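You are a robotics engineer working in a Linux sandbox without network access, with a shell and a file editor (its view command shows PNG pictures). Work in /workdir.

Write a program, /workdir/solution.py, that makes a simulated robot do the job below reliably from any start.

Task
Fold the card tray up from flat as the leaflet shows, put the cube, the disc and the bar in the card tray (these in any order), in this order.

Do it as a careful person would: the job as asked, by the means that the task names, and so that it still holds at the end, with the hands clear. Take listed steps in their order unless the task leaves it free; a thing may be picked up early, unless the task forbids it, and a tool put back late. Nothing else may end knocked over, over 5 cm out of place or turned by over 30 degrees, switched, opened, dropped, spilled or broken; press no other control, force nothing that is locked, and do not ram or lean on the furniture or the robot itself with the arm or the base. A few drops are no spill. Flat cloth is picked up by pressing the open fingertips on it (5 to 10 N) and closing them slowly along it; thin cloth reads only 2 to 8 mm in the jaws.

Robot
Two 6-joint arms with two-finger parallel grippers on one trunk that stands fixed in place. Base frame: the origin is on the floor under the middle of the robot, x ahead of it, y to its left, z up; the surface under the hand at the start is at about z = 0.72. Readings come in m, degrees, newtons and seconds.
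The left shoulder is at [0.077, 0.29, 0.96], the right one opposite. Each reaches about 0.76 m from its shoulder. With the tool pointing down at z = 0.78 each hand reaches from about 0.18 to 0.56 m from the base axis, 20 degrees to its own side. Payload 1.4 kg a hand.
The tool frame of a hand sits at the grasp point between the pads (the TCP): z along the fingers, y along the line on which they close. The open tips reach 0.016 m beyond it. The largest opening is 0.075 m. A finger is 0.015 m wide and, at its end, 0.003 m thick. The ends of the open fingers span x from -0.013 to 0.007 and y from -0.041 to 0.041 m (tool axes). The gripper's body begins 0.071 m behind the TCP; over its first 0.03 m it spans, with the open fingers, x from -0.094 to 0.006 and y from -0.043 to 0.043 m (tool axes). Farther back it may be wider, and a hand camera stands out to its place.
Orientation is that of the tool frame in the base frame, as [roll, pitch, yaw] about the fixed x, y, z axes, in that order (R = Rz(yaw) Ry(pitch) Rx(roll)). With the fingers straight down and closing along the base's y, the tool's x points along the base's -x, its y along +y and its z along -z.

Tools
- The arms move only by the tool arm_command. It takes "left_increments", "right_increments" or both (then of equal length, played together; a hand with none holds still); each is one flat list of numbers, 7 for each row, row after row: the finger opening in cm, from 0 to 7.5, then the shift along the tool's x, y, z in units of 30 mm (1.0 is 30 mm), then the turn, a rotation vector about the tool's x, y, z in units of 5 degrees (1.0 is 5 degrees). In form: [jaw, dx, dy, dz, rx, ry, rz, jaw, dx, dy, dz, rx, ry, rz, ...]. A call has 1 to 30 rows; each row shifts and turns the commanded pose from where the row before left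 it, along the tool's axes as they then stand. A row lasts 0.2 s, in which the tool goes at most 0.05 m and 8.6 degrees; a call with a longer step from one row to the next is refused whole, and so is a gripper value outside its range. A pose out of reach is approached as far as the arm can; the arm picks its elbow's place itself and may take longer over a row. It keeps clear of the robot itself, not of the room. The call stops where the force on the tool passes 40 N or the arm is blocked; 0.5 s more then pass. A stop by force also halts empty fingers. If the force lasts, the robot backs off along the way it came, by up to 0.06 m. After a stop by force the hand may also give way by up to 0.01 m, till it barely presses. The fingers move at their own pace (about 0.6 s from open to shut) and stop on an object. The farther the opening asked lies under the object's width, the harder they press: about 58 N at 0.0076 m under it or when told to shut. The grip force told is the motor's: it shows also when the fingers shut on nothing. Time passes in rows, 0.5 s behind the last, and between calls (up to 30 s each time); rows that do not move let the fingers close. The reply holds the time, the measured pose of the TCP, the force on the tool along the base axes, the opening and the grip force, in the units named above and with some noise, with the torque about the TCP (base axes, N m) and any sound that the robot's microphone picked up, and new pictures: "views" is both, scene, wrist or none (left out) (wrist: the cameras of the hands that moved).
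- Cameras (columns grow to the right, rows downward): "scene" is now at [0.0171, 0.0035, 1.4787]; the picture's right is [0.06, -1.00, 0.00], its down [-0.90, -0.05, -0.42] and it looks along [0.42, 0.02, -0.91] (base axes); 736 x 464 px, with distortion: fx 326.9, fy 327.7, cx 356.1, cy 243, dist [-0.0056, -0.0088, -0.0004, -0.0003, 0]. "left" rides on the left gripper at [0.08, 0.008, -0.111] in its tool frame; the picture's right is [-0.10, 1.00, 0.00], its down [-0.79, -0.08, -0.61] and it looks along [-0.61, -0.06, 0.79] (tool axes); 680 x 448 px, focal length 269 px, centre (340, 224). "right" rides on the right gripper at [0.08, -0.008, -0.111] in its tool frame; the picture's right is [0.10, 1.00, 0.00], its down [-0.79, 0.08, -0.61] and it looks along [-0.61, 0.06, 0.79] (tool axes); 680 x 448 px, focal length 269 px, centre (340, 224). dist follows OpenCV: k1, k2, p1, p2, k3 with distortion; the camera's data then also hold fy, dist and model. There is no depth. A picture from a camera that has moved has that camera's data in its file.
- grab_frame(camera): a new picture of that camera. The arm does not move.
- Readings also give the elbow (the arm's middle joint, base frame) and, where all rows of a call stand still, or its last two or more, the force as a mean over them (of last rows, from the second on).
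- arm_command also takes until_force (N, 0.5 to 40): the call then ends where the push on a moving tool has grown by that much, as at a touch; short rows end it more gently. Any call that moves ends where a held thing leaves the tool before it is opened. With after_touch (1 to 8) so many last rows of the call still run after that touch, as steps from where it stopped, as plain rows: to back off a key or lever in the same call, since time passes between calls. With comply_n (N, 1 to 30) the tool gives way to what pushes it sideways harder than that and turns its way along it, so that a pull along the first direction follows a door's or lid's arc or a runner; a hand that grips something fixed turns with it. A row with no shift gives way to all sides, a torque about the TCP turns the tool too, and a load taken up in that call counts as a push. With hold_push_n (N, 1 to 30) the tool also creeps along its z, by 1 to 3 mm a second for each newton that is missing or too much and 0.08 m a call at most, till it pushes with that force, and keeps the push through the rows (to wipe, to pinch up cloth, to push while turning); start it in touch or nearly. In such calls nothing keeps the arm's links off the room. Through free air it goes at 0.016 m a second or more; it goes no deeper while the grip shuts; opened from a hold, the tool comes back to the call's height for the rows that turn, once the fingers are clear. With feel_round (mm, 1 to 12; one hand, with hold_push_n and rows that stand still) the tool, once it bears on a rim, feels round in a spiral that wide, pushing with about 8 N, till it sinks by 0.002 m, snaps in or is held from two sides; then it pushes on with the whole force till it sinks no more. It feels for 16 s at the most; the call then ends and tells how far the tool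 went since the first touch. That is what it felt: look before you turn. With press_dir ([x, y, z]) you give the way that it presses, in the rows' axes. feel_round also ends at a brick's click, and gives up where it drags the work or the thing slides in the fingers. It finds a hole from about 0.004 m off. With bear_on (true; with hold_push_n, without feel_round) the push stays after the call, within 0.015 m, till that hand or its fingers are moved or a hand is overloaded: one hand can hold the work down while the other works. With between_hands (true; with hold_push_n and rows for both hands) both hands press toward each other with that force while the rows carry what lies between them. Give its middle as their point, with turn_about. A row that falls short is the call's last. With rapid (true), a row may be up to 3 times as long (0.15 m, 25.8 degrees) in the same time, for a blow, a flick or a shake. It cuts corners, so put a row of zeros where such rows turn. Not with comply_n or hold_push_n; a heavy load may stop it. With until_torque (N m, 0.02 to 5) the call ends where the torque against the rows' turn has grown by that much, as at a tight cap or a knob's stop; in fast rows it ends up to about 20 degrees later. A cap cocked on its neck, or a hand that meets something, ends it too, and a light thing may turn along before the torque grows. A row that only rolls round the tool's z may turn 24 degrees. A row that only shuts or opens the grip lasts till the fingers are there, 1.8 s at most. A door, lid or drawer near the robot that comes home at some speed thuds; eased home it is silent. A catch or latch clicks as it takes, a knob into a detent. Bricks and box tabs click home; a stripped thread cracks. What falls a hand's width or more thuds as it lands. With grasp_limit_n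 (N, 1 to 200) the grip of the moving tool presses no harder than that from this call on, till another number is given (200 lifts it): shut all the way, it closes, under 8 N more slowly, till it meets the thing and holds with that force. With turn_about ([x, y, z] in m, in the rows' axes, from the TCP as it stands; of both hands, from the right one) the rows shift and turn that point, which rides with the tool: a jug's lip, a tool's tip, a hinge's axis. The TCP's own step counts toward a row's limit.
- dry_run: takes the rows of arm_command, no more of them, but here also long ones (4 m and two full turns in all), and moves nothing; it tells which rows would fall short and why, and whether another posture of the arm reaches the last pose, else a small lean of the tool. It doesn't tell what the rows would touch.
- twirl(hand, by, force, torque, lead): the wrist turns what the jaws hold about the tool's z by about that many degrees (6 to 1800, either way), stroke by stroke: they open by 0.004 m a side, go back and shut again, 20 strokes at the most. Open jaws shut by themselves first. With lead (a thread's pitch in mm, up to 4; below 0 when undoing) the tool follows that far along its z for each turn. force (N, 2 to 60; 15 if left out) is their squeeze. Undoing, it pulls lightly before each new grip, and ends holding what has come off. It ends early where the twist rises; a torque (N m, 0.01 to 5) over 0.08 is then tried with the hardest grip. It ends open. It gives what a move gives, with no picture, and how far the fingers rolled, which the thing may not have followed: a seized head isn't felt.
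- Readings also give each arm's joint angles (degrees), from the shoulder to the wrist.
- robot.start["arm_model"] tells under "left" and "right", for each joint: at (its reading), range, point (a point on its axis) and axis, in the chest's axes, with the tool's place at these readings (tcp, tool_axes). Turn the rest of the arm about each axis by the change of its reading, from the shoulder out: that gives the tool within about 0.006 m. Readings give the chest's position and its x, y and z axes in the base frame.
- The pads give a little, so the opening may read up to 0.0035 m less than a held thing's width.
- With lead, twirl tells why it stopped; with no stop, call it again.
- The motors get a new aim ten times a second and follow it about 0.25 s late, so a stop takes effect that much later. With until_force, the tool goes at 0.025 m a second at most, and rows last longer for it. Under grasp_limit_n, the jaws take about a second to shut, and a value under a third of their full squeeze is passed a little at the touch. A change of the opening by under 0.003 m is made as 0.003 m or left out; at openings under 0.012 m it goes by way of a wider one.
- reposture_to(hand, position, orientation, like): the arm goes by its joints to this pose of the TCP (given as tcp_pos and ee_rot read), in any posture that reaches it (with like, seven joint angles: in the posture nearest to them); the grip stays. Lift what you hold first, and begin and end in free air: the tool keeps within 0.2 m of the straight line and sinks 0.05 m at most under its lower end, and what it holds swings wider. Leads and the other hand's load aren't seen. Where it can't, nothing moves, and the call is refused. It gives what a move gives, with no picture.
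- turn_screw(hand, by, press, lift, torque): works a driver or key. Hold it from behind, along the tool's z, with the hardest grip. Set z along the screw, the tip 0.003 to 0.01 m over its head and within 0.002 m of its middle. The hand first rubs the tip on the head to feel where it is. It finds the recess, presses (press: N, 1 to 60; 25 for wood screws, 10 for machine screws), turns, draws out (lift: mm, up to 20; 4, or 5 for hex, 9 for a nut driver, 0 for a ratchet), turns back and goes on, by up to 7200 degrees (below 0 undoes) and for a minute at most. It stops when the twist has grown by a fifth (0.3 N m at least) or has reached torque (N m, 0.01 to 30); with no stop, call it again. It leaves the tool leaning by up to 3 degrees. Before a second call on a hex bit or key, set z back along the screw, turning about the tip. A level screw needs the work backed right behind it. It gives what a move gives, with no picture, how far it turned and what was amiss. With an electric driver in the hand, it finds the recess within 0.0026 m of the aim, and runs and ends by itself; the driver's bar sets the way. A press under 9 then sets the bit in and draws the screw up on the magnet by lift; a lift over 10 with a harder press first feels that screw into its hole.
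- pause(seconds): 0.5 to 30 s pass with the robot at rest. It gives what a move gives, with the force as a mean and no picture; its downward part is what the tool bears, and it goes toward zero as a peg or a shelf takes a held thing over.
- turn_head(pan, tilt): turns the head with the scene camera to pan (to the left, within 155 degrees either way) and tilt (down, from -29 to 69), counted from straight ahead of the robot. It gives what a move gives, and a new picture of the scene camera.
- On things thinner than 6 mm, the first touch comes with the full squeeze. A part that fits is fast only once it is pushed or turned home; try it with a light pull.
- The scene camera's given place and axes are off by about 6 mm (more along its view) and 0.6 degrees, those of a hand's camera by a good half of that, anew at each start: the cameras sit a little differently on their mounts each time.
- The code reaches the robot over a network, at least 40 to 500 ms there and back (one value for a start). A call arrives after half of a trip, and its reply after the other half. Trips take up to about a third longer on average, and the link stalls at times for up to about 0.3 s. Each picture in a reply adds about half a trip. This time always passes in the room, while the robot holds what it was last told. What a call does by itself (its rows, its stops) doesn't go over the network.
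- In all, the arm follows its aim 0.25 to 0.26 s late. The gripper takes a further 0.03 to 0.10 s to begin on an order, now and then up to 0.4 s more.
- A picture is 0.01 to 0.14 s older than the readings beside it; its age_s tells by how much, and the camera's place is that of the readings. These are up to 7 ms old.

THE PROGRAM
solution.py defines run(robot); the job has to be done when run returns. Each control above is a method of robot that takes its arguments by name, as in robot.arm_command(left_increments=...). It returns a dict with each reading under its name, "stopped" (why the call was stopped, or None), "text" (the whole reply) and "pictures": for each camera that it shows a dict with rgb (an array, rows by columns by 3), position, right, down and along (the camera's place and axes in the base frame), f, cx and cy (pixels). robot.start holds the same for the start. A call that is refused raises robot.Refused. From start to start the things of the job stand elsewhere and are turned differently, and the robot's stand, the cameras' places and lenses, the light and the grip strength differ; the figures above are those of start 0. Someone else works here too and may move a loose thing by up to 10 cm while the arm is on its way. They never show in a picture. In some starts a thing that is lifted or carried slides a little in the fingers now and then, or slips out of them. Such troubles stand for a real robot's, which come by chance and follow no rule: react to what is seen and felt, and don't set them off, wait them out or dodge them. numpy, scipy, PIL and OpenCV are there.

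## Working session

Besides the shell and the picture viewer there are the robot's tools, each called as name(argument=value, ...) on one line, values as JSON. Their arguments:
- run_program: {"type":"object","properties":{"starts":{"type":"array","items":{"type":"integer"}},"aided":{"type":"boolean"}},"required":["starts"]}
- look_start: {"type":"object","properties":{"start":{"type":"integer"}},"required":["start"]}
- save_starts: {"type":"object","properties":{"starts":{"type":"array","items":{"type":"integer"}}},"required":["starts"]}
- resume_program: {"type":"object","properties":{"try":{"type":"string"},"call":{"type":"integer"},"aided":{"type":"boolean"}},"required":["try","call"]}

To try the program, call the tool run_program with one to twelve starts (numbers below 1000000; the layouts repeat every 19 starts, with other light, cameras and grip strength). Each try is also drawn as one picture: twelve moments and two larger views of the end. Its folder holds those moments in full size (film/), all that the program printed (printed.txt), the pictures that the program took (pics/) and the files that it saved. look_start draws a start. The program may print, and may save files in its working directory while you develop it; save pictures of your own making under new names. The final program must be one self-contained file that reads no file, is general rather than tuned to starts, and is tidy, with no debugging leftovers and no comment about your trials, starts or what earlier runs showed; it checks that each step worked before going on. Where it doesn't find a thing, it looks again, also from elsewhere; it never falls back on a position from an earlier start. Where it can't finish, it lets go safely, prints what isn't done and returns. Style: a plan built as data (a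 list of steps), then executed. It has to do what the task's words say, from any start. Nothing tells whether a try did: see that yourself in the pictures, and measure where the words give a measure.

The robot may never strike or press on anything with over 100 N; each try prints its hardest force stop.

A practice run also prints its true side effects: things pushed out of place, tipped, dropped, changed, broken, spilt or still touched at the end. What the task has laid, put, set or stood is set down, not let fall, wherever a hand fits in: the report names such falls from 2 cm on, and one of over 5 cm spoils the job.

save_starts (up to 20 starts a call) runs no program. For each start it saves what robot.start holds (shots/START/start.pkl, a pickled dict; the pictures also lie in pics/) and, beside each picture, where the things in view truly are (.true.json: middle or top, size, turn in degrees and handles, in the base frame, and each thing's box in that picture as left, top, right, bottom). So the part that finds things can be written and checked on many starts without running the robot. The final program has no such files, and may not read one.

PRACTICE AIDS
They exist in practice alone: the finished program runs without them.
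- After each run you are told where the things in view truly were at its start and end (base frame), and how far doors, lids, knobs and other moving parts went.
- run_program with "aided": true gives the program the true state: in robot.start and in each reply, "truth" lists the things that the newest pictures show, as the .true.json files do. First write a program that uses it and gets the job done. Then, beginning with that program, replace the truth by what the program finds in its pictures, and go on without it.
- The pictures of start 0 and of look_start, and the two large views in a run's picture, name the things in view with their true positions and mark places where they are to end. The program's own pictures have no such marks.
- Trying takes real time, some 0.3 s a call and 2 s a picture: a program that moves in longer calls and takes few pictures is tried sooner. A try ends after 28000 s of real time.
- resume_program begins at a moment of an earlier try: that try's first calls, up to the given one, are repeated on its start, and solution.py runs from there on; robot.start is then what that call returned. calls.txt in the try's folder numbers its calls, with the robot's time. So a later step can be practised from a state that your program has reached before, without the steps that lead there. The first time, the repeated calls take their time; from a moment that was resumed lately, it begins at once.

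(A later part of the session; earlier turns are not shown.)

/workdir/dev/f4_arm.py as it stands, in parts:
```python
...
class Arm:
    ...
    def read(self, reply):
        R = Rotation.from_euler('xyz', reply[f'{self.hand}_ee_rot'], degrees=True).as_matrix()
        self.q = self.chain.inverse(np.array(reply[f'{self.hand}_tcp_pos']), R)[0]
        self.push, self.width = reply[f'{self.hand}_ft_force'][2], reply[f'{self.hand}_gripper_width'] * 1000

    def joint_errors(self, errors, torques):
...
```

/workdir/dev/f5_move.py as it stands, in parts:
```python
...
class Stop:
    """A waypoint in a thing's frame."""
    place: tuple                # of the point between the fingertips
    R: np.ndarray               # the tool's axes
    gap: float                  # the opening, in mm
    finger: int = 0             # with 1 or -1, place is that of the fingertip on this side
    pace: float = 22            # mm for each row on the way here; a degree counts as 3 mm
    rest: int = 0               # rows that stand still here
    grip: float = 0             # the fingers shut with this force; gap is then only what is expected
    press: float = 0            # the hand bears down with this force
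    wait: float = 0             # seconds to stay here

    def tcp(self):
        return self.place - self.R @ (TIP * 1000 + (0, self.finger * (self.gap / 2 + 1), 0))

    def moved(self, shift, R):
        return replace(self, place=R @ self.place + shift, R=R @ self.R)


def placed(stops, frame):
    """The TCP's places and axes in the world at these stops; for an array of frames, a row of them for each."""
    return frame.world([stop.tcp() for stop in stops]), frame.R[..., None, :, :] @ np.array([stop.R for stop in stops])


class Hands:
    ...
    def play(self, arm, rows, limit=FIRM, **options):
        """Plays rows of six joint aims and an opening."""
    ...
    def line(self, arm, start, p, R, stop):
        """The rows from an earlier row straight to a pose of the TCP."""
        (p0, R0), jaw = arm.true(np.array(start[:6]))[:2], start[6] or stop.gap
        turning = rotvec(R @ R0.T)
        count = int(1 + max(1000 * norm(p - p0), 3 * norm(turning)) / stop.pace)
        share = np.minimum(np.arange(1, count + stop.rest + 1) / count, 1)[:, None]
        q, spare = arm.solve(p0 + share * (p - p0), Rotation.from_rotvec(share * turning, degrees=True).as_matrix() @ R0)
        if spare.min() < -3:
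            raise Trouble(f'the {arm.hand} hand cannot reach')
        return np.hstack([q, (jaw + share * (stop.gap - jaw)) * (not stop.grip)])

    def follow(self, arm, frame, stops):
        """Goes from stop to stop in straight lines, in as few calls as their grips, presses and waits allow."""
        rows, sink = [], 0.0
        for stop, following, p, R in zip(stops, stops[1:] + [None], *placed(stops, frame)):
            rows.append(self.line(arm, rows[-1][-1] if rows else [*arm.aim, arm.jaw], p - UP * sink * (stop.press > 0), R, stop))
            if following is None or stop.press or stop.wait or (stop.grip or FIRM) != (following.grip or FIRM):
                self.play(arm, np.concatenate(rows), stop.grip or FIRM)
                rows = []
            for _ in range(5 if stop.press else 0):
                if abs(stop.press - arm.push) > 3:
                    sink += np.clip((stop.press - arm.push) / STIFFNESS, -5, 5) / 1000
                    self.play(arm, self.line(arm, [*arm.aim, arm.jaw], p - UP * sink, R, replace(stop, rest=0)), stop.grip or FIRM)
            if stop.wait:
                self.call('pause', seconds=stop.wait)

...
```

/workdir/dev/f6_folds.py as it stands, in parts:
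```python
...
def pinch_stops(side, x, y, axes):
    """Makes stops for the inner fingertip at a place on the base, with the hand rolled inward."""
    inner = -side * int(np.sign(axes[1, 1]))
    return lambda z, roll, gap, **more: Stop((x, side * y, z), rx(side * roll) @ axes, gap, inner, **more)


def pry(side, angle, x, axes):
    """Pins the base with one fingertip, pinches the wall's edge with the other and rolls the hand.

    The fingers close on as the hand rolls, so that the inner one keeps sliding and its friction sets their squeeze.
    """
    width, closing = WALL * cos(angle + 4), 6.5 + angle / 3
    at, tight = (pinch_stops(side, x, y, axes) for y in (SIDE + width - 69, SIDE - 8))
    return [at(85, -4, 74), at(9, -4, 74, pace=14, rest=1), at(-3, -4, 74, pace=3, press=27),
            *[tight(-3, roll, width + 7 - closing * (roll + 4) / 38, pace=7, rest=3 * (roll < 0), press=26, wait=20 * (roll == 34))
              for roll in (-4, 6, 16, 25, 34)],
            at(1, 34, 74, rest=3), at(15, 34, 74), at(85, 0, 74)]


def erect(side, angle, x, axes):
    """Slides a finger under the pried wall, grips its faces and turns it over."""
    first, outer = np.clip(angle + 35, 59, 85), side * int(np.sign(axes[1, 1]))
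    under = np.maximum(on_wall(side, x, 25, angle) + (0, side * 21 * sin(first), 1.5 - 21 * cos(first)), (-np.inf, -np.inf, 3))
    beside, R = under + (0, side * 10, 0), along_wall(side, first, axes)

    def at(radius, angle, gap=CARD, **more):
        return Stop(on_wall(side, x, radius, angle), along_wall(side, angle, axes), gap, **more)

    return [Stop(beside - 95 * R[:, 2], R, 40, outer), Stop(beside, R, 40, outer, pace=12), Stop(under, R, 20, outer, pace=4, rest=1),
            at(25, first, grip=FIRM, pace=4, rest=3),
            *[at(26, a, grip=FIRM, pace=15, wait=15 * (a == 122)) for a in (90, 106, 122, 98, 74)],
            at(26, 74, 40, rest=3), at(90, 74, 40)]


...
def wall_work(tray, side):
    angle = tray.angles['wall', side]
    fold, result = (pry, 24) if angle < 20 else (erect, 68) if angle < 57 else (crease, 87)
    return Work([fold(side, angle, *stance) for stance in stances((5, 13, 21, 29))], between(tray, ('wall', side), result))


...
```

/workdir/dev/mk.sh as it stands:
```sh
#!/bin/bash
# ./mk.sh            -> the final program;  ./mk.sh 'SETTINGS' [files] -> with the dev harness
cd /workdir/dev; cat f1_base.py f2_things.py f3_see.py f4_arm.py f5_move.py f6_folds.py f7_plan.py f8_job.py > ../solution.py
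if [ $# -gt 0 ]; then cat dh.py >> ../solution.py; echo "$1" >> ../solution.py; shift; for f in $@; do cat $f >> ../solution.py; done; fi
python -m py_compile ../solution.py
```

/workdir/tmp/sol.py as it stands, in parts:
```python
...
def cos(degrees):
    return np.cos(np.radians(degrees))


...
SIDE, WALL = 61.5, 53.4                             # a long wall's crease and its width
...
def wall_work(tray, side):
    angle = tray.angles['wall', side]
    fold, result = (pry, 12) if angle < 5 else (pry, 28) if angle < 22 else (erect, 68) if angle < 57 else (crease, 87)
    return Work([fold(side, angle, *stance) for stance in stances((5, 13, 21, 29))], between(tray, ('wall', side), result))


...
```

```bash
cd /workdir/dev; python - <<'EOF'
s=open('f6_folds.py').read()
a=s.index("def pry("); b=s.index("def erect(")
s=s[:a]+'''def pry(side, angle, x, axes):
    """Pins the base with one fingertip, pinches the wall's edge with the other and rolls the hand."""
    width, last = WALL * cos(angle + 2), 12 if angle < 5 else 36
    at = pinch_stops(side, x, SIDE + width - 69, axes)
    return [at(85, -1, 74), at(9, -1, 74, pace=14, rest=1), at(-3, -1, 74, pace=3, press=24),
            *[at(-3, roll, 65 - roll / 4, pace=7, press=24, squeeze=10, wait=20 * (roll == last)) for roll in (-1, *range(4, last + 1, 4))],
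            at(1, last, 74, rest=3), at(15, last, 74), at(85, 0, 74)]


'''+s[b:]
s=s.replace("(pry, 24) if angle < 20 else","(pry, 9) if angle < 5 else (pry, 26) if angle < 20 else")
open('f6_folds.py','w').write(s)
s=open('f5_move.py').read()
s=s.replace("""    press: float = 0            # the hand""","""    squeeze: float = 0          # or they close step by step, until they press with this force
    press: float = 0            # the hand""")
s=s.replace("""        return np.hstack([q, (jaw + share * (stop.gap - jaw)) * (not stop.grip)])""","""        return np.hstack([q, (jaw + share * (stop.gap - jaw) * (not stop.squeeze)) * (not stop.grip)])""")
s=s.replace("""            if stop.wait:
""","""            while stop.squeeze and arm.grip < stop.squeeze and arm.jaw > stop.gap - 8:
                self.play(arm, np.array([[*arm.aim, arm.jaw - 3.2]]))
            if stop.wait:
""")
open('f5_move.py','w').write(s)
s=open('f4_arm.py').read()
s=s.replace("""        self.push, self.width = reply[f'{self.hand}_ft_force'][2], reply[f'{self.hand}_gripper_width'] * 1000
""","""        self.push, self.grip = reply[f'{self.hand}_ft_force'][2], reply[f'{self.hand}_grip_force']
        self.width = reply[f'{self.hand}_gripper_width'] * 1000
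""")
open('f4_arm.py','w').write(s)
EOF
./mk.sh 'RESUME="057_start0/state_42.pkl"; FIRST=2; ACTS=2; VERBOSE="wrist"'
```

```text
(no output)
```

resume_program(try="057_start0", call=42, aided=true)

```text
start 0: the program ran to its end; ended at 177 s after 45 calls; force stops 0; side effects: none; picture: runs/062_start0/film.png
truly, at the start (base frame, m): card tray middle [0.326, -0.109, 0.721], turned -165.0 degrees; cube middle [0.438, 0.164, 0.736], turned 66.0 degrees; card tray inside top [0.327, -0.113, 0.723], turned -165.0 degrees; disc middle [0.531, 0.146, 0.73], turned 163.0 degrees; bar middle [0.557, 0.08, 0.729], turned 144.0 degrees; card tray front wall middle [0.303, -0.024, 0.721], turned to 0.0 degrees (shut 90.0, open 0.0); card tray back wall middle [0.348, -0.195, 0.721], turned to 0.0 degrees (shut 90.0, open 0.0); card tray right outer wall middle [0.205, -0.141, 0.721], turned to 0.0 degrees (shut 90.0, open 0.0); card tray left outer wall middle [0.446, -0.077, 0.721], turned to 0.0 degrees (shut 90.0, open 0.0); card tray right front ear middle [0.185, -0.057, 0.721], turned to 0.0 degrees (shut 90.0, open 0.0); card tray left front ear middle [0.421, 0.006, 0.721], turned to 0.0 degrees (shut 90.0, open 0.0); card tray right wall top middle [0.176, -0.149, 0.721], turned to 0.0 degrees (shut 90.0, open 0.0); card tray left wall top middle [0.475, -0.07, 0.721], turned to 0.0 degrees (shut 90.0, open 0.0); card tray right back ear middle [0.23, -0.225, 0.721], turned to 0.0 degrees (shut 90.0, open 0.0); card tray left back ear middle [0.466, -0.162, 0.721], turned to 0.0 degrees (shut 90.0, open 0.0); card tray right inner wall middle [0.147, -0.157, 0.721], turned to 0.0 degrees (shut 90.0, open 0.0)
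truly, at the end (base frame, m): card tray middle [0.325, -0.109, 0.722], turned -165.0 degrees; cube middle [0.438, 0.164, 0.736], turned 66.0 degrees; card tray inside top [0.327, -0.113, 0.723], turned -165.0 degrees; disc middle [0.531, 0.146, 0.73], turned 163.0 degrees; bar middle [0.557, 0.08, 0.729], turned 144.0 degrees; black hose plug middle [0.174, -0.518, 0.727], turned 45.0 degrees; black air hose middle [0.076, -0.421, 0.724]; card tray right back ear middle [0.23, -0.224, 0.723], turned to 0.0 degrees (shut 90.0, open 0.0); red hose plug middle [0.148, -0.558, 0.727], turned 45.0 degrees; red air hose middle [0.043, -0.453, 0.724]; card tray back wall middle [0.348, -0.194, 0.723], turned to 2.4 degrees (shut 90.0, open 0.0); yellow hose plug middle [0.115, -0.592, 0.727], turned 45.0 degrees; card tray right wall top middle [0.176, -0.149, 0.722], turned to -0.0 degrees (shut 90.0, open 0.0); card tray right inner wall middle [0.147, -0.156, 0.722], turned to -0.0 degrees (shut 90.0, open 0.0); yellow air hose middle [0.01, -0.486, 0.724]; card tray right outer wall middle [0.205, -0.141, 0.722], turned to 0.1 degrees (shut 90.0, open 0.0)
truly, parts that move: card tray front wall turns from 90 (shut) to 0 (open) degrees: 0 at the start, 0 to 0 on the way, -0 at the end; card tray back wall turns from 90 (shut) to 0 (open) degrees: 0 at the start, 0 to 17.1 on the way, 2.4 at the end; card tray right outer wall turns from 90 (shut) to 0 (open) degrees: 0 at the start, 0 to 0.1 on the way, 0.1 at the end; card tray left outer wall turns from 90 (shut) to 0 (open) degrees: 0 at the start, 0 to 0 on the way, 0 at the end; card tray right front ear turns from 90 (shut) to 0 (open) degrees: 0 at the start, 0 to 0.1 on the way, 0 at the end; card tray left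 front ear turns from 90 (shut) to 0 (open) degrees: 0 at the start, 0 to 0 on the way, 0 at the end; card tray right wall top turns from 90 (shut) to 0 (open) degrees: 0 at the start, 0 to 0 on the way, -0 at the end; card tray left wall top turns from 90 (shut) to 0 (open) degrees: 0 at the start, 0 to 0 on the way, -0 at the end
63 t122 stand r9@44 q0.84 (0.327,-0.110,-165) err [ 0.8 -0.3] -0 
87 t177 stand r9@65 q0.83 (0.326,-0.109,-165) err [1.2 0.4] -0 w+ 3/2 
halt
```

```bash
cd /workdir/dev; python lg.py 062 44 120 | cut -d' ' -f1,4- | grep -v "jaw 75/"
```

```text
45 tip [ 1.  84.6  0.4] h-180 t5 r1 F [ 4.1  1.3 11. ] jaw 74/74.8 g0  
46 tip [ 1.9 84.7 -0.9] h-180 t4 r1 F [ 1.3  3.9 22.9] jaw 74/74.8 g0  
47 tip [ 1.7 83.3 -0.4] h-179 t4 r1 F [-1.4  8.3 25.3] jaw 74/74.5 g0  
48 tip [ 1.8 81.3 -0.7] h-179 t4 r1 F [ 1.   6.  24.7] jaw 71/69.9 g0  
49 tip [ 1.6 80.7 -0.9] h-179 t4 r1 F [-2.9  4.2 22.5] jaw 68/67.3 g2  
50 tip [ 1.6 80.4 -1. ] h-179 t4 r1 F [ 0.1  6.  24.7] jaw 64/67.0 g16  
51 tip [ 1.9 80.1  1.9] h-179 t4 r-3 F [ 0.6  4.7 24.4] jaw 64/67.0 g14 bw=6 
52 tip [ 1.7 79.7  4.6] h-179 t4 r-8 F [ 0.1  3.7 24.6] jaw 64/66.4 g12 bw=12 
53 tip [ 1.1 78.5  6.6] h-178 t4 r-12 F [ 0.2  1.8 24. ] jaw 64/64.1 g0  
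54 tip [ 1.4 77.2  6.4] h-178 t4 r-12 F [-1.1  0.7 23.8] jaw 61/60.6 g0  
55 tip [ 1.6 77.3  5.9] h-178 t4 r-12 F [-2.4 -0.9 22.1] jaw 58/57.1 g0  
56 tip [ 1.5 75.6  5.6] h-178 t4 r-11 F [-2.6 -1.3 21.5] jaw 55/53.9 g0  
57 tip [ 1.2 75.1  5.3] h-178 t4 r-11 F [-1.2 -1.2 21.1] jaw 52/50.5 g0  
58 tip [ 1.2 75.2  5.3] h-178 t4 r-11 F [-1.  -0.3 20.1] jaw 0/50.5 g0  
59 tip [-3.9 86.3 81.6] h179 t6 r-1 F [ 0.2 -1.  -3.8] jaw 74/73.7 g0  
64 tip [ 1.3 86.3 84.8] h-180 t5 r1 F [5.3 0.1 1.8] jaw 74/73.7 g0  
66 tip [ 0.5 86.2  0.1] h180 t5 r1 F [ 1.6  2.1 13.5] jaw 74/73.4 g0  
67 tip [ 1.1 86.2 -1.4] h180 t4 r2 F [ 1.5  4.1 24.3] jaw 74/73.4 g0  
68 tip [ 1.2 85.2 -0.9] h-180 t4 r1 F [-0.5  8.4 27.5] jaw 74/73.1 g0  
69 tip [ 0.8 85.2 -0.6] h-180 t4 r1 F [-1.4  6.2 24.1] jaw 74/73.1 g0  
70 tip [ 0.8 85.2 -0.5] h-180 t4 r1 F [-0.9  6.2 23.2] jaw 71/73.1 g0  
71 tip [ 0.7 82.3 -1. ] h-180 t5 r1 F [ 0.5  6.  23.3] jaw 68/66.7 g0  
72 tip [ 0.6 82.1 -1. ] h-180 t4 r2 F [ 1.5  2.7 21.9] jaw 64/65.8 g12  
73 tip [ 0.8 81.8  2. ] h-179 t4 r-3 F [ 1.1  4.7 23.8] jaw 64/65.8 g11 bw=6 
74 tip [ 0.8 81.4  4.6] h-179 t5 r-8 F [ 1.3  4.1 22.1] jaw 64/65.5 g9 bw=12 
75 tip [ 0.9 82.4  4.6] h-179 t4 r-8 F [ 0.6  2.9 21.2] jaw 61/63.2 g11 bw=12 
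76 tip [ 0.6 81.8  7.1] h-179 t4 r-12 F [ 1.2  3.3 19.7] jaw 61/62.9 g9 bw=17 
77 tip [ 0.9 81.9  6.6] h-179 t4 r-12 F [ 0.6  2.4 27.2] jaw 61/62.9 g10 bw=17 
78 tip [ 0.8 81.8  6.9] h-179 t4 r-12 F [-0.5  2.4 22.8] jaw 61/62.9 g10 bw=17 
79 tip [ 0.5 82.9  6.9] h-178 t4 r-13 F [-3.4 -0.3 22.5] jaw 58/57.4 g0 bw=2 
80 tip [ 0.6 82.   6.5] h-179 t4 r-13 F [-1.6  0.  19.9] jaw 55/54.2 g0 bw=2 
81 tip [ 0.4 81.   6. ] h-179 t4 r-12 F [-0.5 -1.  21.1] jaw 52/50.8 g0 bw=2 
82 tip [ 0.5 81.1  6. ] h-179 t4 r-12 F [-0.5 -0.3 20.2] jaw 0/50.8 g0  
83 tip [-4.2 89.1 80.8] h179 t6 r-1 F [-0.8  0.6 -3.1] jaw 74/73.7 g0 bw=2 
```

```bash
cd /workdir/dev; python - <<'EOF'
s=open('f6_folds.py').read()
a=s.index("    width, last = WALL"); b=s.index("def erect(")
s=s[:a]+'''    at = pinch_stops(side, x, SIDE + WALL * cos(angle) - 69, axes)
    rolls = (-3, 3, 9) if angle < 5 else (-3, 3, 9, 15, 20, 24, 28, 32, 36)
    return [at(85, -3, 74), at(9, -3, 74, pace=14, rest=1), at(-3, -3, 74, pace=3, press=24),
            *[at(-3, roll, 67 - roll / 3, pace=7, press=24, squeeze=7, wait=30 * (roll == rolls[-1])) for roll in rolls],
            at(1, rolls[-1], 74, rest=3), at(15, rolls[-1], 74), at(85, 0, 74)]


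'''+s[b:]
open('f6_folds.py','w').write(s)
EOF
./mk.sh 'RESUME="057_start0/state_42.pkl"; FIRST=2; ACTS=3; VERBOSE="wrist"'
```

```text
(no output)
```

resume_program(try="057_start0", call=42, aided=true)

```text
start 0: the program ran to its end; ended at 242 s after 54 calls; force stops 0; side effects: none; picture: runs/063_start0/film.png
truly, at the start (base frame, m): card tray middle [0.326, -0.109, 0.721], turned -165.0 degrees; cube middle [0.438, 0.164, 0.736], turned 66.0 degrees; card tray inside top [0.327, -0.113, 0.723], turned -165.0 degrees; disc middle [0.531, 0.146, 0.73], turned 163.0 degrees; bar middle [0.557, 0.08, 0.729], turned 144.0 degrees; card tray front wall middle [0.303, -0.024, 0.721], turned to 0.0 degrees (shut 90.0, open 0.0); card tray back wall middle [0.348, -0.195, 0.721], turned to 0.0 degrees (shut 90.0, open 0.0); card tray right outer wall middle [0.205, -0.141, 0.721], turned to 0.0 degrees (shut 90.0, open 0.0); card tray left outer wall middle [0.446, -0.077, 0.721], turned to 0.0 degrees (shut 90.0, open 0.0); card tray right front ear middle [0.185, -0.057, 0.721], turned to 0.0 degrees (shut 90.0, open 0.0); card tray left front ear middle [0.421, 0.006, 0.721], turned to 0.0 degrees (shut 90.0, open 0.0); card tray right wall top middle [0.176, -0.149, 0.721], turned to 0.0 degrees (shut 90.0, open 0.0); card tray left wall top middle [0.475, -0.07, 0.721], turned to 0.0 degrees (shut 90.0, open 0.0); card tray right back ear middle [0.23, -0.225, 0.721], turned to 0.0 degrees (shut 90.0, open 0.0); card tray left back ear middle [0.466, -0.162, 0.721], turned to 0.0 degrees (shut 90.0, open 0.0); card tray right inner wall middle [0.147, -0.157, 0.721], turned to 0.0 degrees (shut 90.0, open 0.0)
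truly, at the end (base frame, m): card tray middle [0.327, -0.116, 0.722], turned -165.0 degrees; cube middle [0.438, 0.164, 0.736], turned 66.0 degrees; card tray inside top [0.328, -0.119, 0.723], turned -165.0 degrees; disc middle [0.531, 0.146, 0.73], turned 163.0 degrees; bar middle [0.557, 0.08, 0.729], turned 144.0 degrees; black hose plug middle [0.174, -0.518, 0.727], turned 45.0 degrees; card tray right back ear middle [0.231, -0.231, 0.723], turned to 0.2 degrees (shut 90.0, open 0.0); black air hose middle [0.076, -0.421, 0.724]; red hose plug middle [0.148, -0.558, 0.727], turned 45.0 degrees; red air hose middle [0.043, -0.453, 0.724]; card tray back wall middle [0.35, -0.201, 0.723], turned to 2.3 degrees (shut 90.0, open 0.0); card tray right wall top middle [0.177, -0.155, 0.722], turned to -0.0 degrees (shut 90.0, open 0.0); card tray right inner wall middle [0.149, -0.163, 0.722], turned to -0.0 degrees (shut 90.0, open 0.0); card tray right outer wall middle [0.206, -0.148, 0.722], turned to 0.2 degrees (shut 90.0, open 0.0); yellow hose plug middle [0.115, -0.592, 0.727], turned 45.0 degrees; yellow air hose middle [0.01, -0.486, 0.724]
truly, parts that move: card tray front wall turns from 90 (shut) to 0 (open) degrees: 0 at the start, 0 to 0 on the way, -0 at the end; card tray back wall turns from 90 (shut) to 0 (open) degrees: 0 at the start, 0 to 15.2 on the way, 2.3 at the end; card tray right outer wall turns from 90 (shut) to 0 (open) degrees: 0 at the start, 0 to 0.2 on the way, 0.2 at the end; card tray left outer wall turns from 90 (shut) to 0 (open) degrees: 0 at the start, 0 to 0.2 on the way, 0.1 at the end; card tray right front ear turns from 90 (shut) to 0 (open) degrees: 0 at the start, 0 to 0 on the way, 0 at the end; card tray left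 front ear turns from 90 (shut) to 0 (open) degrees: 0 at the start, 0 to 0 on the way, 0 at the end; card tray right wall top turns from 90 (shut) to 0 (open) degrees: 0 at the start, 0 to 0 on the way, -0 at the end; card tray left wall top turns from 90 (shut) to 0 (open) degrees: 0 at the start, 0 to 0 on the way, -0 at the end
61 t129 stand r8@44 q0.84 (0.328,-0.112,-165) err [ 0.6 -0.3] -0 
78 t186 stand r8@63 q0.84 (0.328,-0.114,-165) err [ 1.  -0.5] -0 
96 t242 stand r8@80 q0.83 (0.328,-0.116,-165) err [1.4 0.4] -0 w+ 4/2 
halt
```

```bash
cd /workdir/dev; python lg.py 063 44 120 | cut -d' ' -f1,4- | grep -v "jaw 75/"
```

```text
45 tip [ 1.2 85.7 -0.1] h-180 t5 r3 F [ 3.9 -0.4 12.6] jaw 74/74.8 g0  
46 tip [ 2.  85.9 -1.3] h-180 t4 r2 F [ 0.4 -0.5 26.4] jaw 74/74.8 g0  
47 tip [ 2.1 84.2 -1.3] h-180 t4 r2 F [-1.1  2.9 26.8] jaw 74/74.8 g0  
48 tip [ 2.3 84.1 -1.3] h-180 t4 r2 F [-1.2  1.6 26.1] jaw 71/71.9 g7  
49 tip [ 2.1 83.6 -1.2] h-180 t4 r2 F [-0.3  2.8 25.7] jaw 68/68.7 g4  
50 tip [ 2.2 83.3 -1.2] h-180 t4 r2 F [-1.3  1.4 24.8] jaw 64/66.4 g10  
51 tip [ 2.  82.7  1.9] h-179 t4 r-3 F [-0.3  5.  25.8] jaw 64/66.1 g8 bw=7 
52 tip [ 2.1 82.4  5.5] h-179 t4 r-10 F [ 1.8  3.5 24.5] jaw 64/65.8 g6 bw=15 
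53 tip [ 1.9 81.5  5.3] h-179 t4 r-10 F [ 1.7  3.3 23.5] jaw 61/61.2 g0  
54 tip [ 1.8 80.4  5. ] h-179 t4 r-9 F [ 1.3  1.4 22.3] jaw 58/57.7 g0  
55 tip [ 2.1 79.4  4.6] h-179 t4 r-9 F [-3.   1.3 23.2] jaw 55/54.5 g0  
56 tip [ 2.  79.4  4.7] h-179 t4 r-9 F [-1.7  0.5 22.7] jaw 0/54.5 g0  
57 tip [-5.8 86.8 82.8] h179 t6 r-1 F [-0.4 -0.5 -3. ] jaw 74/74.5 g0  
62 tip [ 0.7 89.5 83.1] h-180 t5 r3 F [2.9 1.  1.1] jaw 74/74.5 g0  
64 tip [-0.1 89.4 -0.3] h180 t5 r2 F [ 2.4 -0.6 16.1] jaw 74/74.2 g0  
65 tip [ 0.6 88.8 -1.2] h180 t4 r2 F [-2.   1.6 23.2] jaw 74/74.2 g0  
66 tip [ 0.5 88.  -1.5] h-180 t4 r2 F [ 0.8  3.4 26.2] jaw 74/74.2 g0  
67 tip [ 0.8 87.8 -1.3] h-180 t5 r2 F [-2.6  2.6 22.5] jaw 71/72.2 g6  
68 tip [ 0.6 87.4 -1.4] h180 t4 r2 F [ 0.6  2.6 25.3] jaw 68/68.4 g6  
69 tip [ 1.  86.9 -1.1] h180 t4 r2 F [-2.8  2.6 22.6] jaw 64/65.5 g6  
70 tip [ 1.1 87.5 -1.4] h180 t4 r2 F [-2.2  2.8 24.4] jaw 61/63.8 g14  
71 tip [ 0.4 86.7  2. ] h-180 t5 r-3 F [-0.5  5.7 22.7] jaw 61/63.5 g12 bw=7 
72 tip [ 0.6 86.5  5.6] h-179 t4 r-10 F [ 1.5  3.8 21.5] jaw 61/63.2 g11 bw=14 
73 tip [ 0.6 86.5  5.7] h-179 t4 r-10 F [-0.8  3.4 21.4] jaw 0/62.6 g8  
74 tip [-5.1 89.4 81.8] h179 t6 r-1 F [ 0.8  0.4 -1.4] jaw 74/73.7 g0  
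79 tip [ 1.6 92.5 81.5] h180 t5 r3 F [-1.5  0.1  0.5] jaw 74/73.7 g0  
81 tip [ 0.2 91.4 -0.5] h180 t5 r2 F [ 2.2  0.2 14.8] jaw 74/73.7 g0  
82 tip [ 0.7 91.5 -1.1] h180 t4 r2 F [ 1.3 -0.3 26.1] jaw 74/73.7 g0  
83 tip [ 1.3 90.6 -1.6] h-180 t4 r2 F [-2.   4.5 26.5] jaw 74/73.4 g0  
84 tip [ 1.6 90.1 -1.7] h-180 t4 r2 F [-1.3  4.2 25.2] jaw 71/71.3 g4  
85 tip [ 1.1 89.4 -1.4] h180 t4 r2 F [-0.5  4.5 25.1] jaw 68/68.4 g6  
86 tip [ 1.  88.8 -1.4] h180 t4 r2 F [-0.7  2.8 24.4] jaw 64/65.3 g6  
87 tip [ 1.3 89.3 -1.4] h180 t4 r2 F [-1.9  2.4 25. ] jaw 61/63.5 g13  
88 tip [ 0.8 88.9  1.9] h-180 t4 r-3 F [-2.1  6.1 22.9] jaw 61/63.2 g11 bw=7 
89 tip [ 0.5 88.2  5.5] h-179 t4 r-10 F [-2.7  3.6 19.8] jaw 61/62.9 g8 bw=15 
90 tip [ 0.6 88.1  5.5] h-179 t5 r-10 F [ 0.5  4.1 25.3] jaw 61/62.6 g9 bw=15 
91 tip [ 0.7 88.1  5.5] h-179 t4 r-10 F [-0.7  2.6 25.4] jaw 0/62.3 g7  
92 tip [-6.  92.1 82.8] h179 t6 r-1 F [-0.6 -0.5 -3. ] jaw 74/74.5 g0 bw=2 
```

```bash
cd /workdir/dev; python - <<'EOF'
s=open('f6_folds.py').read()
a=s.index("    at = pinch_stops(side, x, SIDE + WALL * cos(angle) - 69"); b=s.index("def erect(")
s=s[:a]+'''    at, wide = pinch_stops(side, x, SIDE - 10, axes), WALL * cos(angle) + 15
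    rolls = (-3, 6, 14, 22) if angle < 5 else (-3, 6, 14, 22, 29, 36)
    return [at(85, -3, wide), at(9, -3, wide, pace=14, rest=1), at(-3, -3, wide, pace=3, press=25),
            *[at(-3, roll, wide - 5, pace=7, press=25, squeeze=9 if roll < 0 or angle > 5 else -9, wait=25 * (roll == rolls[-1])) for roll in rolls],
            at(1, rolls[-1], 74, rest=3), at(15, rolls[-1], 74), at(85, 0, 74)]


'''+s[b:]
open('f6_folds.py','w').write(s)
EOF
./mk.sh 'RESUME="057_start0/state_42.pkl"; FIRST=2; ACTS=3; VERBOSE="wrist"'
```

```text
(no output)
```

resume_program(try="057_start0", call=42, aided=true)

```text
start 0: the program ran to its end; ended at 252 s after 72 calls; force stops 0; side effects: none; picture: runs/064_start0/film.png
truly, at the start (base frame, m): card tray middle [0.326, -0.109, 0.721], turned -165.0 degrees; cube middle [0.438, 0.164, 0.736], turned 66.0 degrees; card tray inside top [0.327, -0.113, 0.723], turned -165.0 degrees; disc middle [0.531, 0.146, 0.73], turned 163.0 degrees; bar middle [0.557, 0.08, 0.729], turned 144.0 degrees; card tray front wall middle [0.303, -0.024, 0.721], turned to 0.0 degrees (shut 90.0, open 0.0); card tray back wall middle [0.348, -0.195, 0.721], turned to 0.0 degrees (shut 90.0, open 0.0); card tray right outer wall middle [0.205, -0.141, 0.721], turned to 0.0 degrees (shut 90.0, open 0.0); card tray left outer wall middle [0.446, -0.077, 0.721], turned to 0.0 degrees (shut 90.0, open 0.0); card tray right front ear middle [0.185, -0.057, 0.721], turned to 0.0 degrees (shut 90.0, open 0.0); card tray left front ear middle [0.421, 0.006, 0.721], turned to 0.0 degrees (shut 90.0, open 0.0); card tray right wall top middle [0.176, -0.149, 0.721], turned to 0.0 degrees (shut 90.0, open 0.0); card tray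 left wall top middle [0.475, -0.07, 0.721], turned to 0.0 degrees (shut 90.0, open 0.0); card tray right back ear middle [0.23, -0.225, 0.721], turned to 0.0 degrees (shut 90.0, open 0.0); card tray left back ear middle [0.466, -0.162, 0.721], turned to 0.0 degrees (shut 90.0, open 0.0); card tray right inner wall middle [0.147, -0.157, 0.721], turned to 0.0 degrees (shut 90.0, open 0.0)
truly, at the end (base frame, m): card tray middle [0.322, -0.112, 0.721], turned -163.0 degrees; cube middle [0.438, 0.164, 0.736], turned 66.0 degrees; card tray inside top [0.323, -0.115, 0.723], turned -163.0 degrees; disc middle [0.531, 0.146, 0.73], turned 163.0 degrees; bar middle [0.557, 0.08, 0.729], turned 144.0 degrees; card tray right back ear middle [0.229, -0.226, 0.735], turned to 0.0 degrees (shut 90.0, open 0.0); black hose plug middle [0.174, -0.518, 0.727], turned 45.0 degrees; black air hose middle [0.076, -0.421, 0.724]; red hose plug middle [0.148, -0.558, 0.727], turned 45.0 degrees; red air hose middle [0.043, -0.453, 0.724]; card tray back wall middle [0.346, -0.192, 0.736], turned to 33.3 degrees (shut 90.0, open 0.0); card tray right inner wall middle [0.146, -0.165, 0.722], turned to -0.0 degrees (shut 90.0, open 0.0); card tray right wall top middle [0.174, -0.157, 0.722], turned to -0.0 degrees (shut 90.0, open 0.0); card tray right outer wall middle [0.202, -0.148, 0.722], turned to 0.3 degrees (shut 90.0, open 0.0); yellow hose plug middle [0.115, -0.592, 0.727], turned 45.0 degrees; yellow air hose middle [0.01, -0.486, 0.724]
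truly, parts that move: card tray front wall turns from 90 (shut) to 0 (open) degrees: 0 at the start, 0 to 0.1 on the way, 0.1 at the end; card tray back wall turns from 90 (shut) to 0 (open) degrees: 0 at the start, 0 to 60.7 on the way, 33.3 at the end; card tray right outer wall turns from 90 (shut) to 0 (open) degrees: 0 at the start, 0 to 1.3 on the way, 0.3 at the end; card tray left outer wall turns from 90 (shut) to 0 (open) degrees: 0 at the start, 0 to 1.4 on the way, 0.3 at the end; card tray right front ear turns from 90 (shut) to 0 (open) degrees: 0 at the start, 0 to 0.1 on the way, 0.1 at the end; card tray left front ear turns from 90 (shut) to 0 (open) degrees: 0 at the start, 0 to 0.1 on the way, 0.1 at the end; card tray right wall top turns from 90 (shut) to 0 (open) degrees: 0 at the start, 0 to 0 on the way, -0 at the end; card tray left wall top turns from 90 (shut) to 0 (open) degrees: 0 at the start, 0 to 0 on the way, -0 at the end
62 t125 stand r9@44 q0.83 (0.327,-0.112,-165) err [ 1.  -0.5] 0 w+ 14/12 
88 t189 stand r11@64 q0.83 (0.324,-0.112,-163) err [ 1.  -0.3] -0 w+ 20/18 
114 t252 stand r11@90 q0.83 (0.323,-0.111,-163) err [1.1 0.6] 0 w+ 32/33 
halt
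```

```bash
cd /workdir/dev; python lg.py 064 44 120 | cut -d' ' -f1,4- | grep -v "jaw 75/"
```

```text
45 tip [ 1.  88.  -0.2] h-180 t5 r3 F [ 4.  -0.2 11.9] jaw 68/67.9 g0  
46 tip [ 1.6 88.3 -1.2] h-180 t4 r2 F [ 0.3 -0.5 24.3] jaw 68/67.9 g0  
47 tip [ 1.8 86.5 -1.2] h-180 t4 r2 F [-0.7  3.3 26.6] jaw 68/67.9 g0  
48 tip [ 2.6 86.7 -1.4] h-180 t4 r2 F [-1.5  1.2 25. ] jaw 65/66.1 g6  
49 tip [ 2.4 86.3 -1.6] h-180 t4 r2 F [-1.9  2.4 26.4] jaw 62/62.9 g5  
50 tip [ 2.3 86.4 -1.6] h-180 t4 r3 F [-1.6  0.1 25.2] jaw 59/60.3 g8  
51 tip [ 1.9 87.1 -1.4] h180 t4 r3 F [-0.8  2.3 25.8] jaw 56/57.4 g13  
52 tip [ 1.6 86.8  3.3] h-179 t4 r-6 F [ 2.3  3.6 21.9] jaw 56/57.1 g11 bw=10 
53 tip [ 1.7 87.   3. ] h-179 t4 r-6 F [ 0.9  4.3 26.4] jaw 56/57.1 g10 bw=10 
54 tip [ 1.3 86.1  7.4] h-179 t4 r-14 F [ 1.3  2.1 21.5] jaw 56/56.5 g8 bw=19 
55 tip [ 1.7 86.2  7.2] h-179 t4 r-15 F [ 0.   2.  25.8] jaw 56/56.5 g8 bw=19 
56 tip [ 1.4 85.2 11. ] h-178 t4 r-23 F [ 0.7 -0.4 25.1] jaw 56/56.3 g5 bw=28 
57 tip [ 1.3 86.2 11.6] h-177 t4 r-23 F [-0.9 -0.8 22.8] jaw 0/56.0 g5  
58 tip [-3.3 93.1 83. ] h179 t6 r-1 F [-0.3 -0.  -2.6] jaw 74/73.9 g0 bw=12 
63 tip [ 0.9 90.4 82.9] h-180 t5 r3 F [ 4.3 -0.2  0.7] jaw 67/67.0 g0 bw=12 
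65 tip [ 0.5 89.6 -0.5] h-180 t4 r3 F [ 1.9 -0.3 12.1] jaw 67/67.0 g0 bw=12 
66 tip [ 1.4 90.1 -1.4] h-180 t4 r2 F [ 0.2 -0.1 26.1] jaw 67/67.0 g0 bw=12 
67 tip [ 1.4 89.2 -1.5] h-180 t4 r2 F [ 0.1  3.3 26.5] jaw 67/67.0 g0 bw=12 
68 tip [ 1.5 89.2 -1.5] h-180 t4 r2 F [-1.5  3.5 25.1] jaw 64/65.0 g6 bw=12 
69 tip [ 1.6 88.8 -1.5] h-180 t4 r2 F [-0.9  2.2 24.4] jaw 60/61.8 g5 bw=12 
70 tip [ 2.7 88.  -1.6] h-180 t4 r3 F [-1.5  3.  25. ] jaw 57/58.9 g6 bw=12 
71 tip [ 1.5 88.6 -1.1] h-180 t4 r3 F [-0.1  4.2 25.5] jaw 54/56.3 g15 bw=12 
72 tip [ 1.2 88.3  3.2] h-179 t4 r-6 F [-1.   3.6 22.7] jaw 54/55.7 g12 bw=21 
73 tip [ 1.2 87.3  7.4] h-179 t4 r-15 F [ 1.   1.8 21.2] jaw 54/55.1 g8 bw=31 
74 tip [ 1.5 87.5  7.3] h-179 t4 r-15 F [-2.1  0.9 23.3] jaw 54/55.1 g8 bw=31 
75 tip [ 1.2 88.4  7.1] h-179 t4 r-15 F [-3.6  0.5 20.2] jaw 51/51.9 g4 bw=29 
76 tip [ 0.6 87.3 10.9] h-177 t4 r-23 F [ 1.7  0.9 17. ] jaw 51/51.6 g3 bw=36 
77 tip [ 1.2 88.5 10.2] h-177 t4 r-23 F [-0.2 -1.  26.1] jaw 51/51.6 g4 bw=37 
78 tip [ 0.5 87.2 13.6] h-176 t3 r-31 F [ 0.1 -3.  20.9] jaw 51/51.6 g3 bw=44 
79 tip [ 0.9 87.5 13.4] h-176 t3 r-31 F [-0.9 -3.6 23.6] jaw 51/51.6 g2 bw=44 
80 tip [-0.1 88.2 16.6] h-175 t3 r-39 F [-3.8 -4.4 13.2] jaw 51/49.9 g0 bw=20 
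81 tip [ 0.1 88.7 15.7] h-175 t3 r-39 F [ 0.3 -5.4 20.7] jaw 51/49.6 g0 bw=20 
82 tip [ 0.3 89.1 15.4] h-175 t2 r-40 F [ 0.6 -4.3 22.9] jaw 51/49.6 g0 bw=19 
83 tip [ 1.  91.9 16.1] h-174 t2 r-41 F [-0.7 -3.7 19.1] jaw 0/49.6 g0  
84 tip [-2.4 97.  84.3] h179 t6 r-2 F [-1.9 -0.6 -3.7] jaw 74/74.2 g0 bw=18 
89 tip [-0.3 88.7 83.9] h-179 t5 r3 F [-0.9 -0.2  1.6] jaw 65/65.3 g0 bw=18 
91 tip [ 0.1 88.7 -0.1] h-178 t5 r3 F [ 3.6  0.3 10.3] jaw 65/65.3 g0 bw=18 
92 tip [ 0.7 89.1 -1.4] h-179 t5 r2 F [ 1.3 -1.2 25. ] jaw 65/65.3 g0 bw=18 
93 tip [ 1.1 88.  -1.2] h-178 t5 r2 F [-1.8  2.1 23.2] jaw 65/65.3 g0 bw=18 
94 tip [ 1.1 87.9 -1.2] h-178 t4 r2 F [-2.4  3.5 22.9] jaw 62/63.5 g6 bw=18 
95 tip [ 1.6 87.6 -1.5] h-178 t4 r3 F [-1.7  0.5 25. ] jaw 59/60.0 g4 bw=18 
96 tip [ 0.8 87.2 -1.2] h-179 t4 r3 F [ 1.5  1.3 23.6] jaw 56/56.8 g4 bw=18 
97 tip [ 0.8 87.5 -1.3] h-179 t4 r3 F [ 1.7  3.5 24.7] jaw 52/54.8 g12 bw=18 
98 tip [ 0.7 86.8  3.3] h-178 t5 r-6 F [ 2.2  4.2 21.4] jaw 52/53.9 g8 bw=29 
99 tip [ 0.9 87.2  3. ] h-178 t4 r-7 F [ 0.8  2.5 26.2] jaw 52/53.9 g8 bw=29 
100 tip [ 1.2 88.   3. ] h-178 t4 r-7 F [-0.9  1.4 26. ] jaw 49/49.9 g6 bw=28 
101 tip [ 0.4 87.2  6.7] h-177 t4 r-15 F [ 1.3  1.6 21.3] jaw 49/49.6 g3 bw=37 
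102 tip [ 0.6 87.3  6.4] h-177 t4 r-15 F [ 0.8  0.5 25.2] jaw 49/49.6 g3 bw=37 
103 tip [ 0.3 86.7 10.4] h-176 t4 r-23 F [ 0.1 -1.1 20.2] jaw 49/49.3 g2 bw=46 
104 tip [ 0.4 87.2 10.3] h-176 t4 r-24 F [ 0.3 -0.6 23.7] jaw 49/49.3 g2 bw=46 
105 tip [-0.1 85.8 13.2] h-174 t3 r-31 F [ 0.7 -2.6 20.5] jaw 49/49.3 g2 bw=53 
106 tip [ 0.1 86.6 12.8] h-174 t3 r-31 F [-0.1 -4.2 24.5] jaw 49/49.3 g2 bw=53 
107 tip [-0.2 84.2 15.9] h-173 t3 r-38 F [ 0.4 -4.7 19.9] jaw 49/49.0 g1 bw=60 
108 tip [ 0.2 84.4 15.6] h-173 t3 r-38 F [-1.1 -5.2 22.5] jaw 49/49.0 g0 bw=60 
109 tip [ 0.5 86.  15.8] h-173 t3 r-39 F [-0.4 -6.2 20.7] jaw 0/49.0 g0  
110 tip [-3.4 96.3 83.3] h-179 t6 r-2 F [-0.6 -0.7 -3. ] jaw 74/73.7 g0 bw=33 
```

```bash
cd /workdir/dev; python - <<'EOF'
s=open('f6_folds.py').read()
a=s.index("    at, wide = pinch_stops(side, x, SIDE - 10"); b=s.index("def erect(")
s=s[:a]+'''    at, near = (pinch_stops(side, x, SIDE - y, axes) for y in (11, 8))
    wide, rolls = WALL * cos(angle + 2) + 16, (-3, 6, 14, 22) if angle < 5 else (-3, 6, 14, 22, 29, 35)
    return [at(85, -3, wide), at(9, -3, wide, pace=14, rest=1), at(-3, -3, wide, pace=3, press=25),
            *[near(-3, roll, wide - 10, pace=7, press=25, squeeze=9, wait=25 * (roll == rolls[-1])) for roll in rolls],
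            near(1, rolls[-1], 72, rest=3), at(15, rolls[-1], 72), at(85, 0, 72)]


'''+s[b:]
s=s.replace("(pry, 9) if angle < 5 else (pry, 26) if angle < 20 else","(pry, 12) if angle < 5 else (pry, 28) if angle < 22 else")
open('f6_folds.py','w').write(s)
s=open('f5_move.py').read()
s=s.replace("""    squeeze: float = 0          # or they close step by step, until they press with this force""","""    squeeze: float = 0          # or they close in steps until they press with this force, and then stay as they are""")
s=s.replace("""        for stop, following, p, R in zip(stops, stops[1:] + [None], *placed(stops, frame)):""","""        for before, stop, following, p, R in zip(stops[:1] + stops, stops, stops[1:] + [None], *placed(stops, frame)):""")
s=s.replace("""            while stop.squeeze and arm.grip < stop.squeeze and arm.jaw > stop.gap - 8:
""","""            while stop.squeeze > before.squeeze and arm.jaw > stop.gap + (2 if arm.grip > stop.squeeze else -4):
""")
open('f5_move.py','w').write(s)
EOF
./mk.sh 'RESUME="057_start0/state_42.pkl"; FIRST=2; UNTIL=4; ACTS=11'
```

```text
(no output)
```

resume_program(try="057_start0", call=42, aided=true)

```text
start 0: the program ran to its end; ended at 675 s after 214 calls; force stops 0; side effects: none; picture: runs/065_start0/film.png
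truly, at the start (base frame, m): card tray middle [0.326, -0.109, 0.721], turned -165.0 degrees; cube middle [0.438, 0.164, 0.736], turned 66.0 degrees; card tray inside top [0.327, -0.113, 0.723], turned -165.0 degrees; disc middle [0.531, 0.146, 0.73], turned 163.0 degrees; bar middle [0.557, 0.08, 0.729], turned 144.0 degrees; card tray front wall middle [0.303, -0.024, 0.721], turned to 0.0 degrees (shut 90.0, open 0.0); card tray back wall middle [0.348, -0.195, 0.721], turned to 0.0 degrees (shut 90.0, open 0.0); card tray right outer wall middle [0.205, -0.141, 0.721], turned to 0.0 degrees (shut 90.0, open 0.0); card tray left outer wall middle [0.446, -0.077, 0.721], turned to 0.0 degrees (shut 90.0, open 0.0); card tray right front ear middle [0.185, -0.057, 0.721], turned to 0.0 degrees (shut 90.0, open 0.0); card tray left front ear middle [0.421, 0.006, 0.721], turned to 0.0 degrees (shut 90.0, open 0.0); card tray right wall top middle [0.176, -0.149, 0.721], turned to 0.0 degrees (shut 90.0, open 0.0); card tray left wall top middle [0.475, -0.07, 0.721], turned to 0.0 degrees (shut 90.0, open 0.0); card tray right back ear middle [0.23, -0.225, 0.721], turned to 0.0 degrees (shut 90.0, open 0.0); card tray left back ear middle [0.466, -0.162, 0.721], turned to 0.0 degrees (shut 90.0, open 0.0); card tray right inner wall middle [0.147, -0.157, 0.721], turned to 0.0 degrees (shut 90.0, open 0.0)
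truly, at the end (base frame, m): card tray middle [0.323, -0.084, 0.721], turned -164.0 degrees; cube middle [0.438, 0.164, 0.736], turned 66.0 degrees; card tray inside top [0.324, -0.088, 0.723], turned -164.0 degrees; disc middle [0.531, 0.146, 0.73], turned 163.0 degrees; bar middle [0.557, 0.08, 0.729], turned 144.0 degrees; black hose plug middle [0.174, -0.518, 0.727], turned 45.0 degrees; black air hose middle [0.076, -0.421, 0.724]; card tray right back ear middle [0.224, -0.184, 0.745], turned to 0.1 degrees (shut 90.0, open 0.0); red hose plug middle [0.148, -0.558, 0.727], turned 45.0 degrees; red air hose middle [0.043, -0.453, 0.724]; yellow hose plug middle [0.115, -0.592, 0.727], turned 45.0 degrees; card tray back wall middle [0.341, -0.151, 0.747], turned to 71.3 degrees (shut 90.0, open 0.0); yellow air hose middle [0.01, -0.486, 0.724]; card tray right inner wall middle [0.145, -0.134, 0.722], turned to -0.0 degrees (shut 90.0, open 0.0); card tray right wall top middle [0.173, -0.126, 0.722], turned to -0.0 degrees (shut 90.0, open 0.0); card tray right outer wall middle [0.202, -0.118, 0.722], turned to 0.2 degrees (shut 90.0, open 0.0)
truly, parts that move: card tray front wall turns from 90 (shut) to 0 (open) degrees: 0 at the start, 0 to 124.4 on the way, 73.6 at the end; card tray back wall turns from 90 (shut) to 0 (open) degrees: 0 at the start, 0 to 122.1 on the way, 71.3 at the end; card tray right outer wall turns from 90 (shut) to 0 (open) degrees: 0 at the start, 0 to 0.4 on the way, 0.2 at the end; card tray left outer wall turns from 90 (shut) to 0 (open) degrees: 0 at the start, 0 to 0.3 on the way, 0.3 at the end; card tray right front ear turns from 90 (shut) to 0 (open) degrees: 0 at the start, 0 to 0.2 on the way, 0.1 at the end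; card tray left front ear turns from 90 (shut) to 0 (open) degrees: 0 at the start, 0 to 0.3 on the way, 0.2 at the end; card tray right wall top turns from 90 (shut) to 0 (open) degrees: 0 at the start, 0 to 0 on the way, -0 at the end; card tray left wall top turns from 90 (shut) to 0 (open) degrees: 0 at the start, -0.1 to 0 on the way, -0.1 at the end
61 t122 stand r9@44 q0.83 (0.327,-0.111,-165) err [0.7 0.6] 0 w+ 7/5 
84 t180 stand r11@63 q0.84 (0.327,-0.115,-165) err [0. 1.] 0 w+ 19/17 
106 t237 stand r11@86 q0.83 (0.328,-0.119,-165) err [ 0.9 -0.5] 0 w+ 28/30 
116 t274 stand r10@108 q0.82 (0.329,-0.132,-164) err [1.  0.1] -0 w+ 73/72 
135 t331 stand r9@118 q0.86 (0.325,-0.128,-164) err [-0.8  0.4] -0 w- 5/4 
156 t391 stand r11@137 q0.86 (0.324,-0.121,-164) err [-0.8  0.9] 0 
180 t453 stand r11@158 q0.86 (0.325,-0.118,-164) err [-1.   0.2] -0 
199 t509 stand r9@182 q0.84 (0.324,-0.113,-164) err [-0.5  0.8] -0 
221 t570 stand r11@201 q0.85 (0.323,-0.107,-164) err [-1.1  1.1] 1 w- 16/15 
246 t632 stand r11@223 q0.84 (0.322,-0.105,-165) err [-0.6  0.3] 0 w- 25/24 
256 t674 stand r10@248 q0.84 (0.322,-0.085,-164) err [-1.5 -0.5] -0 w- 73/74 
halt
```

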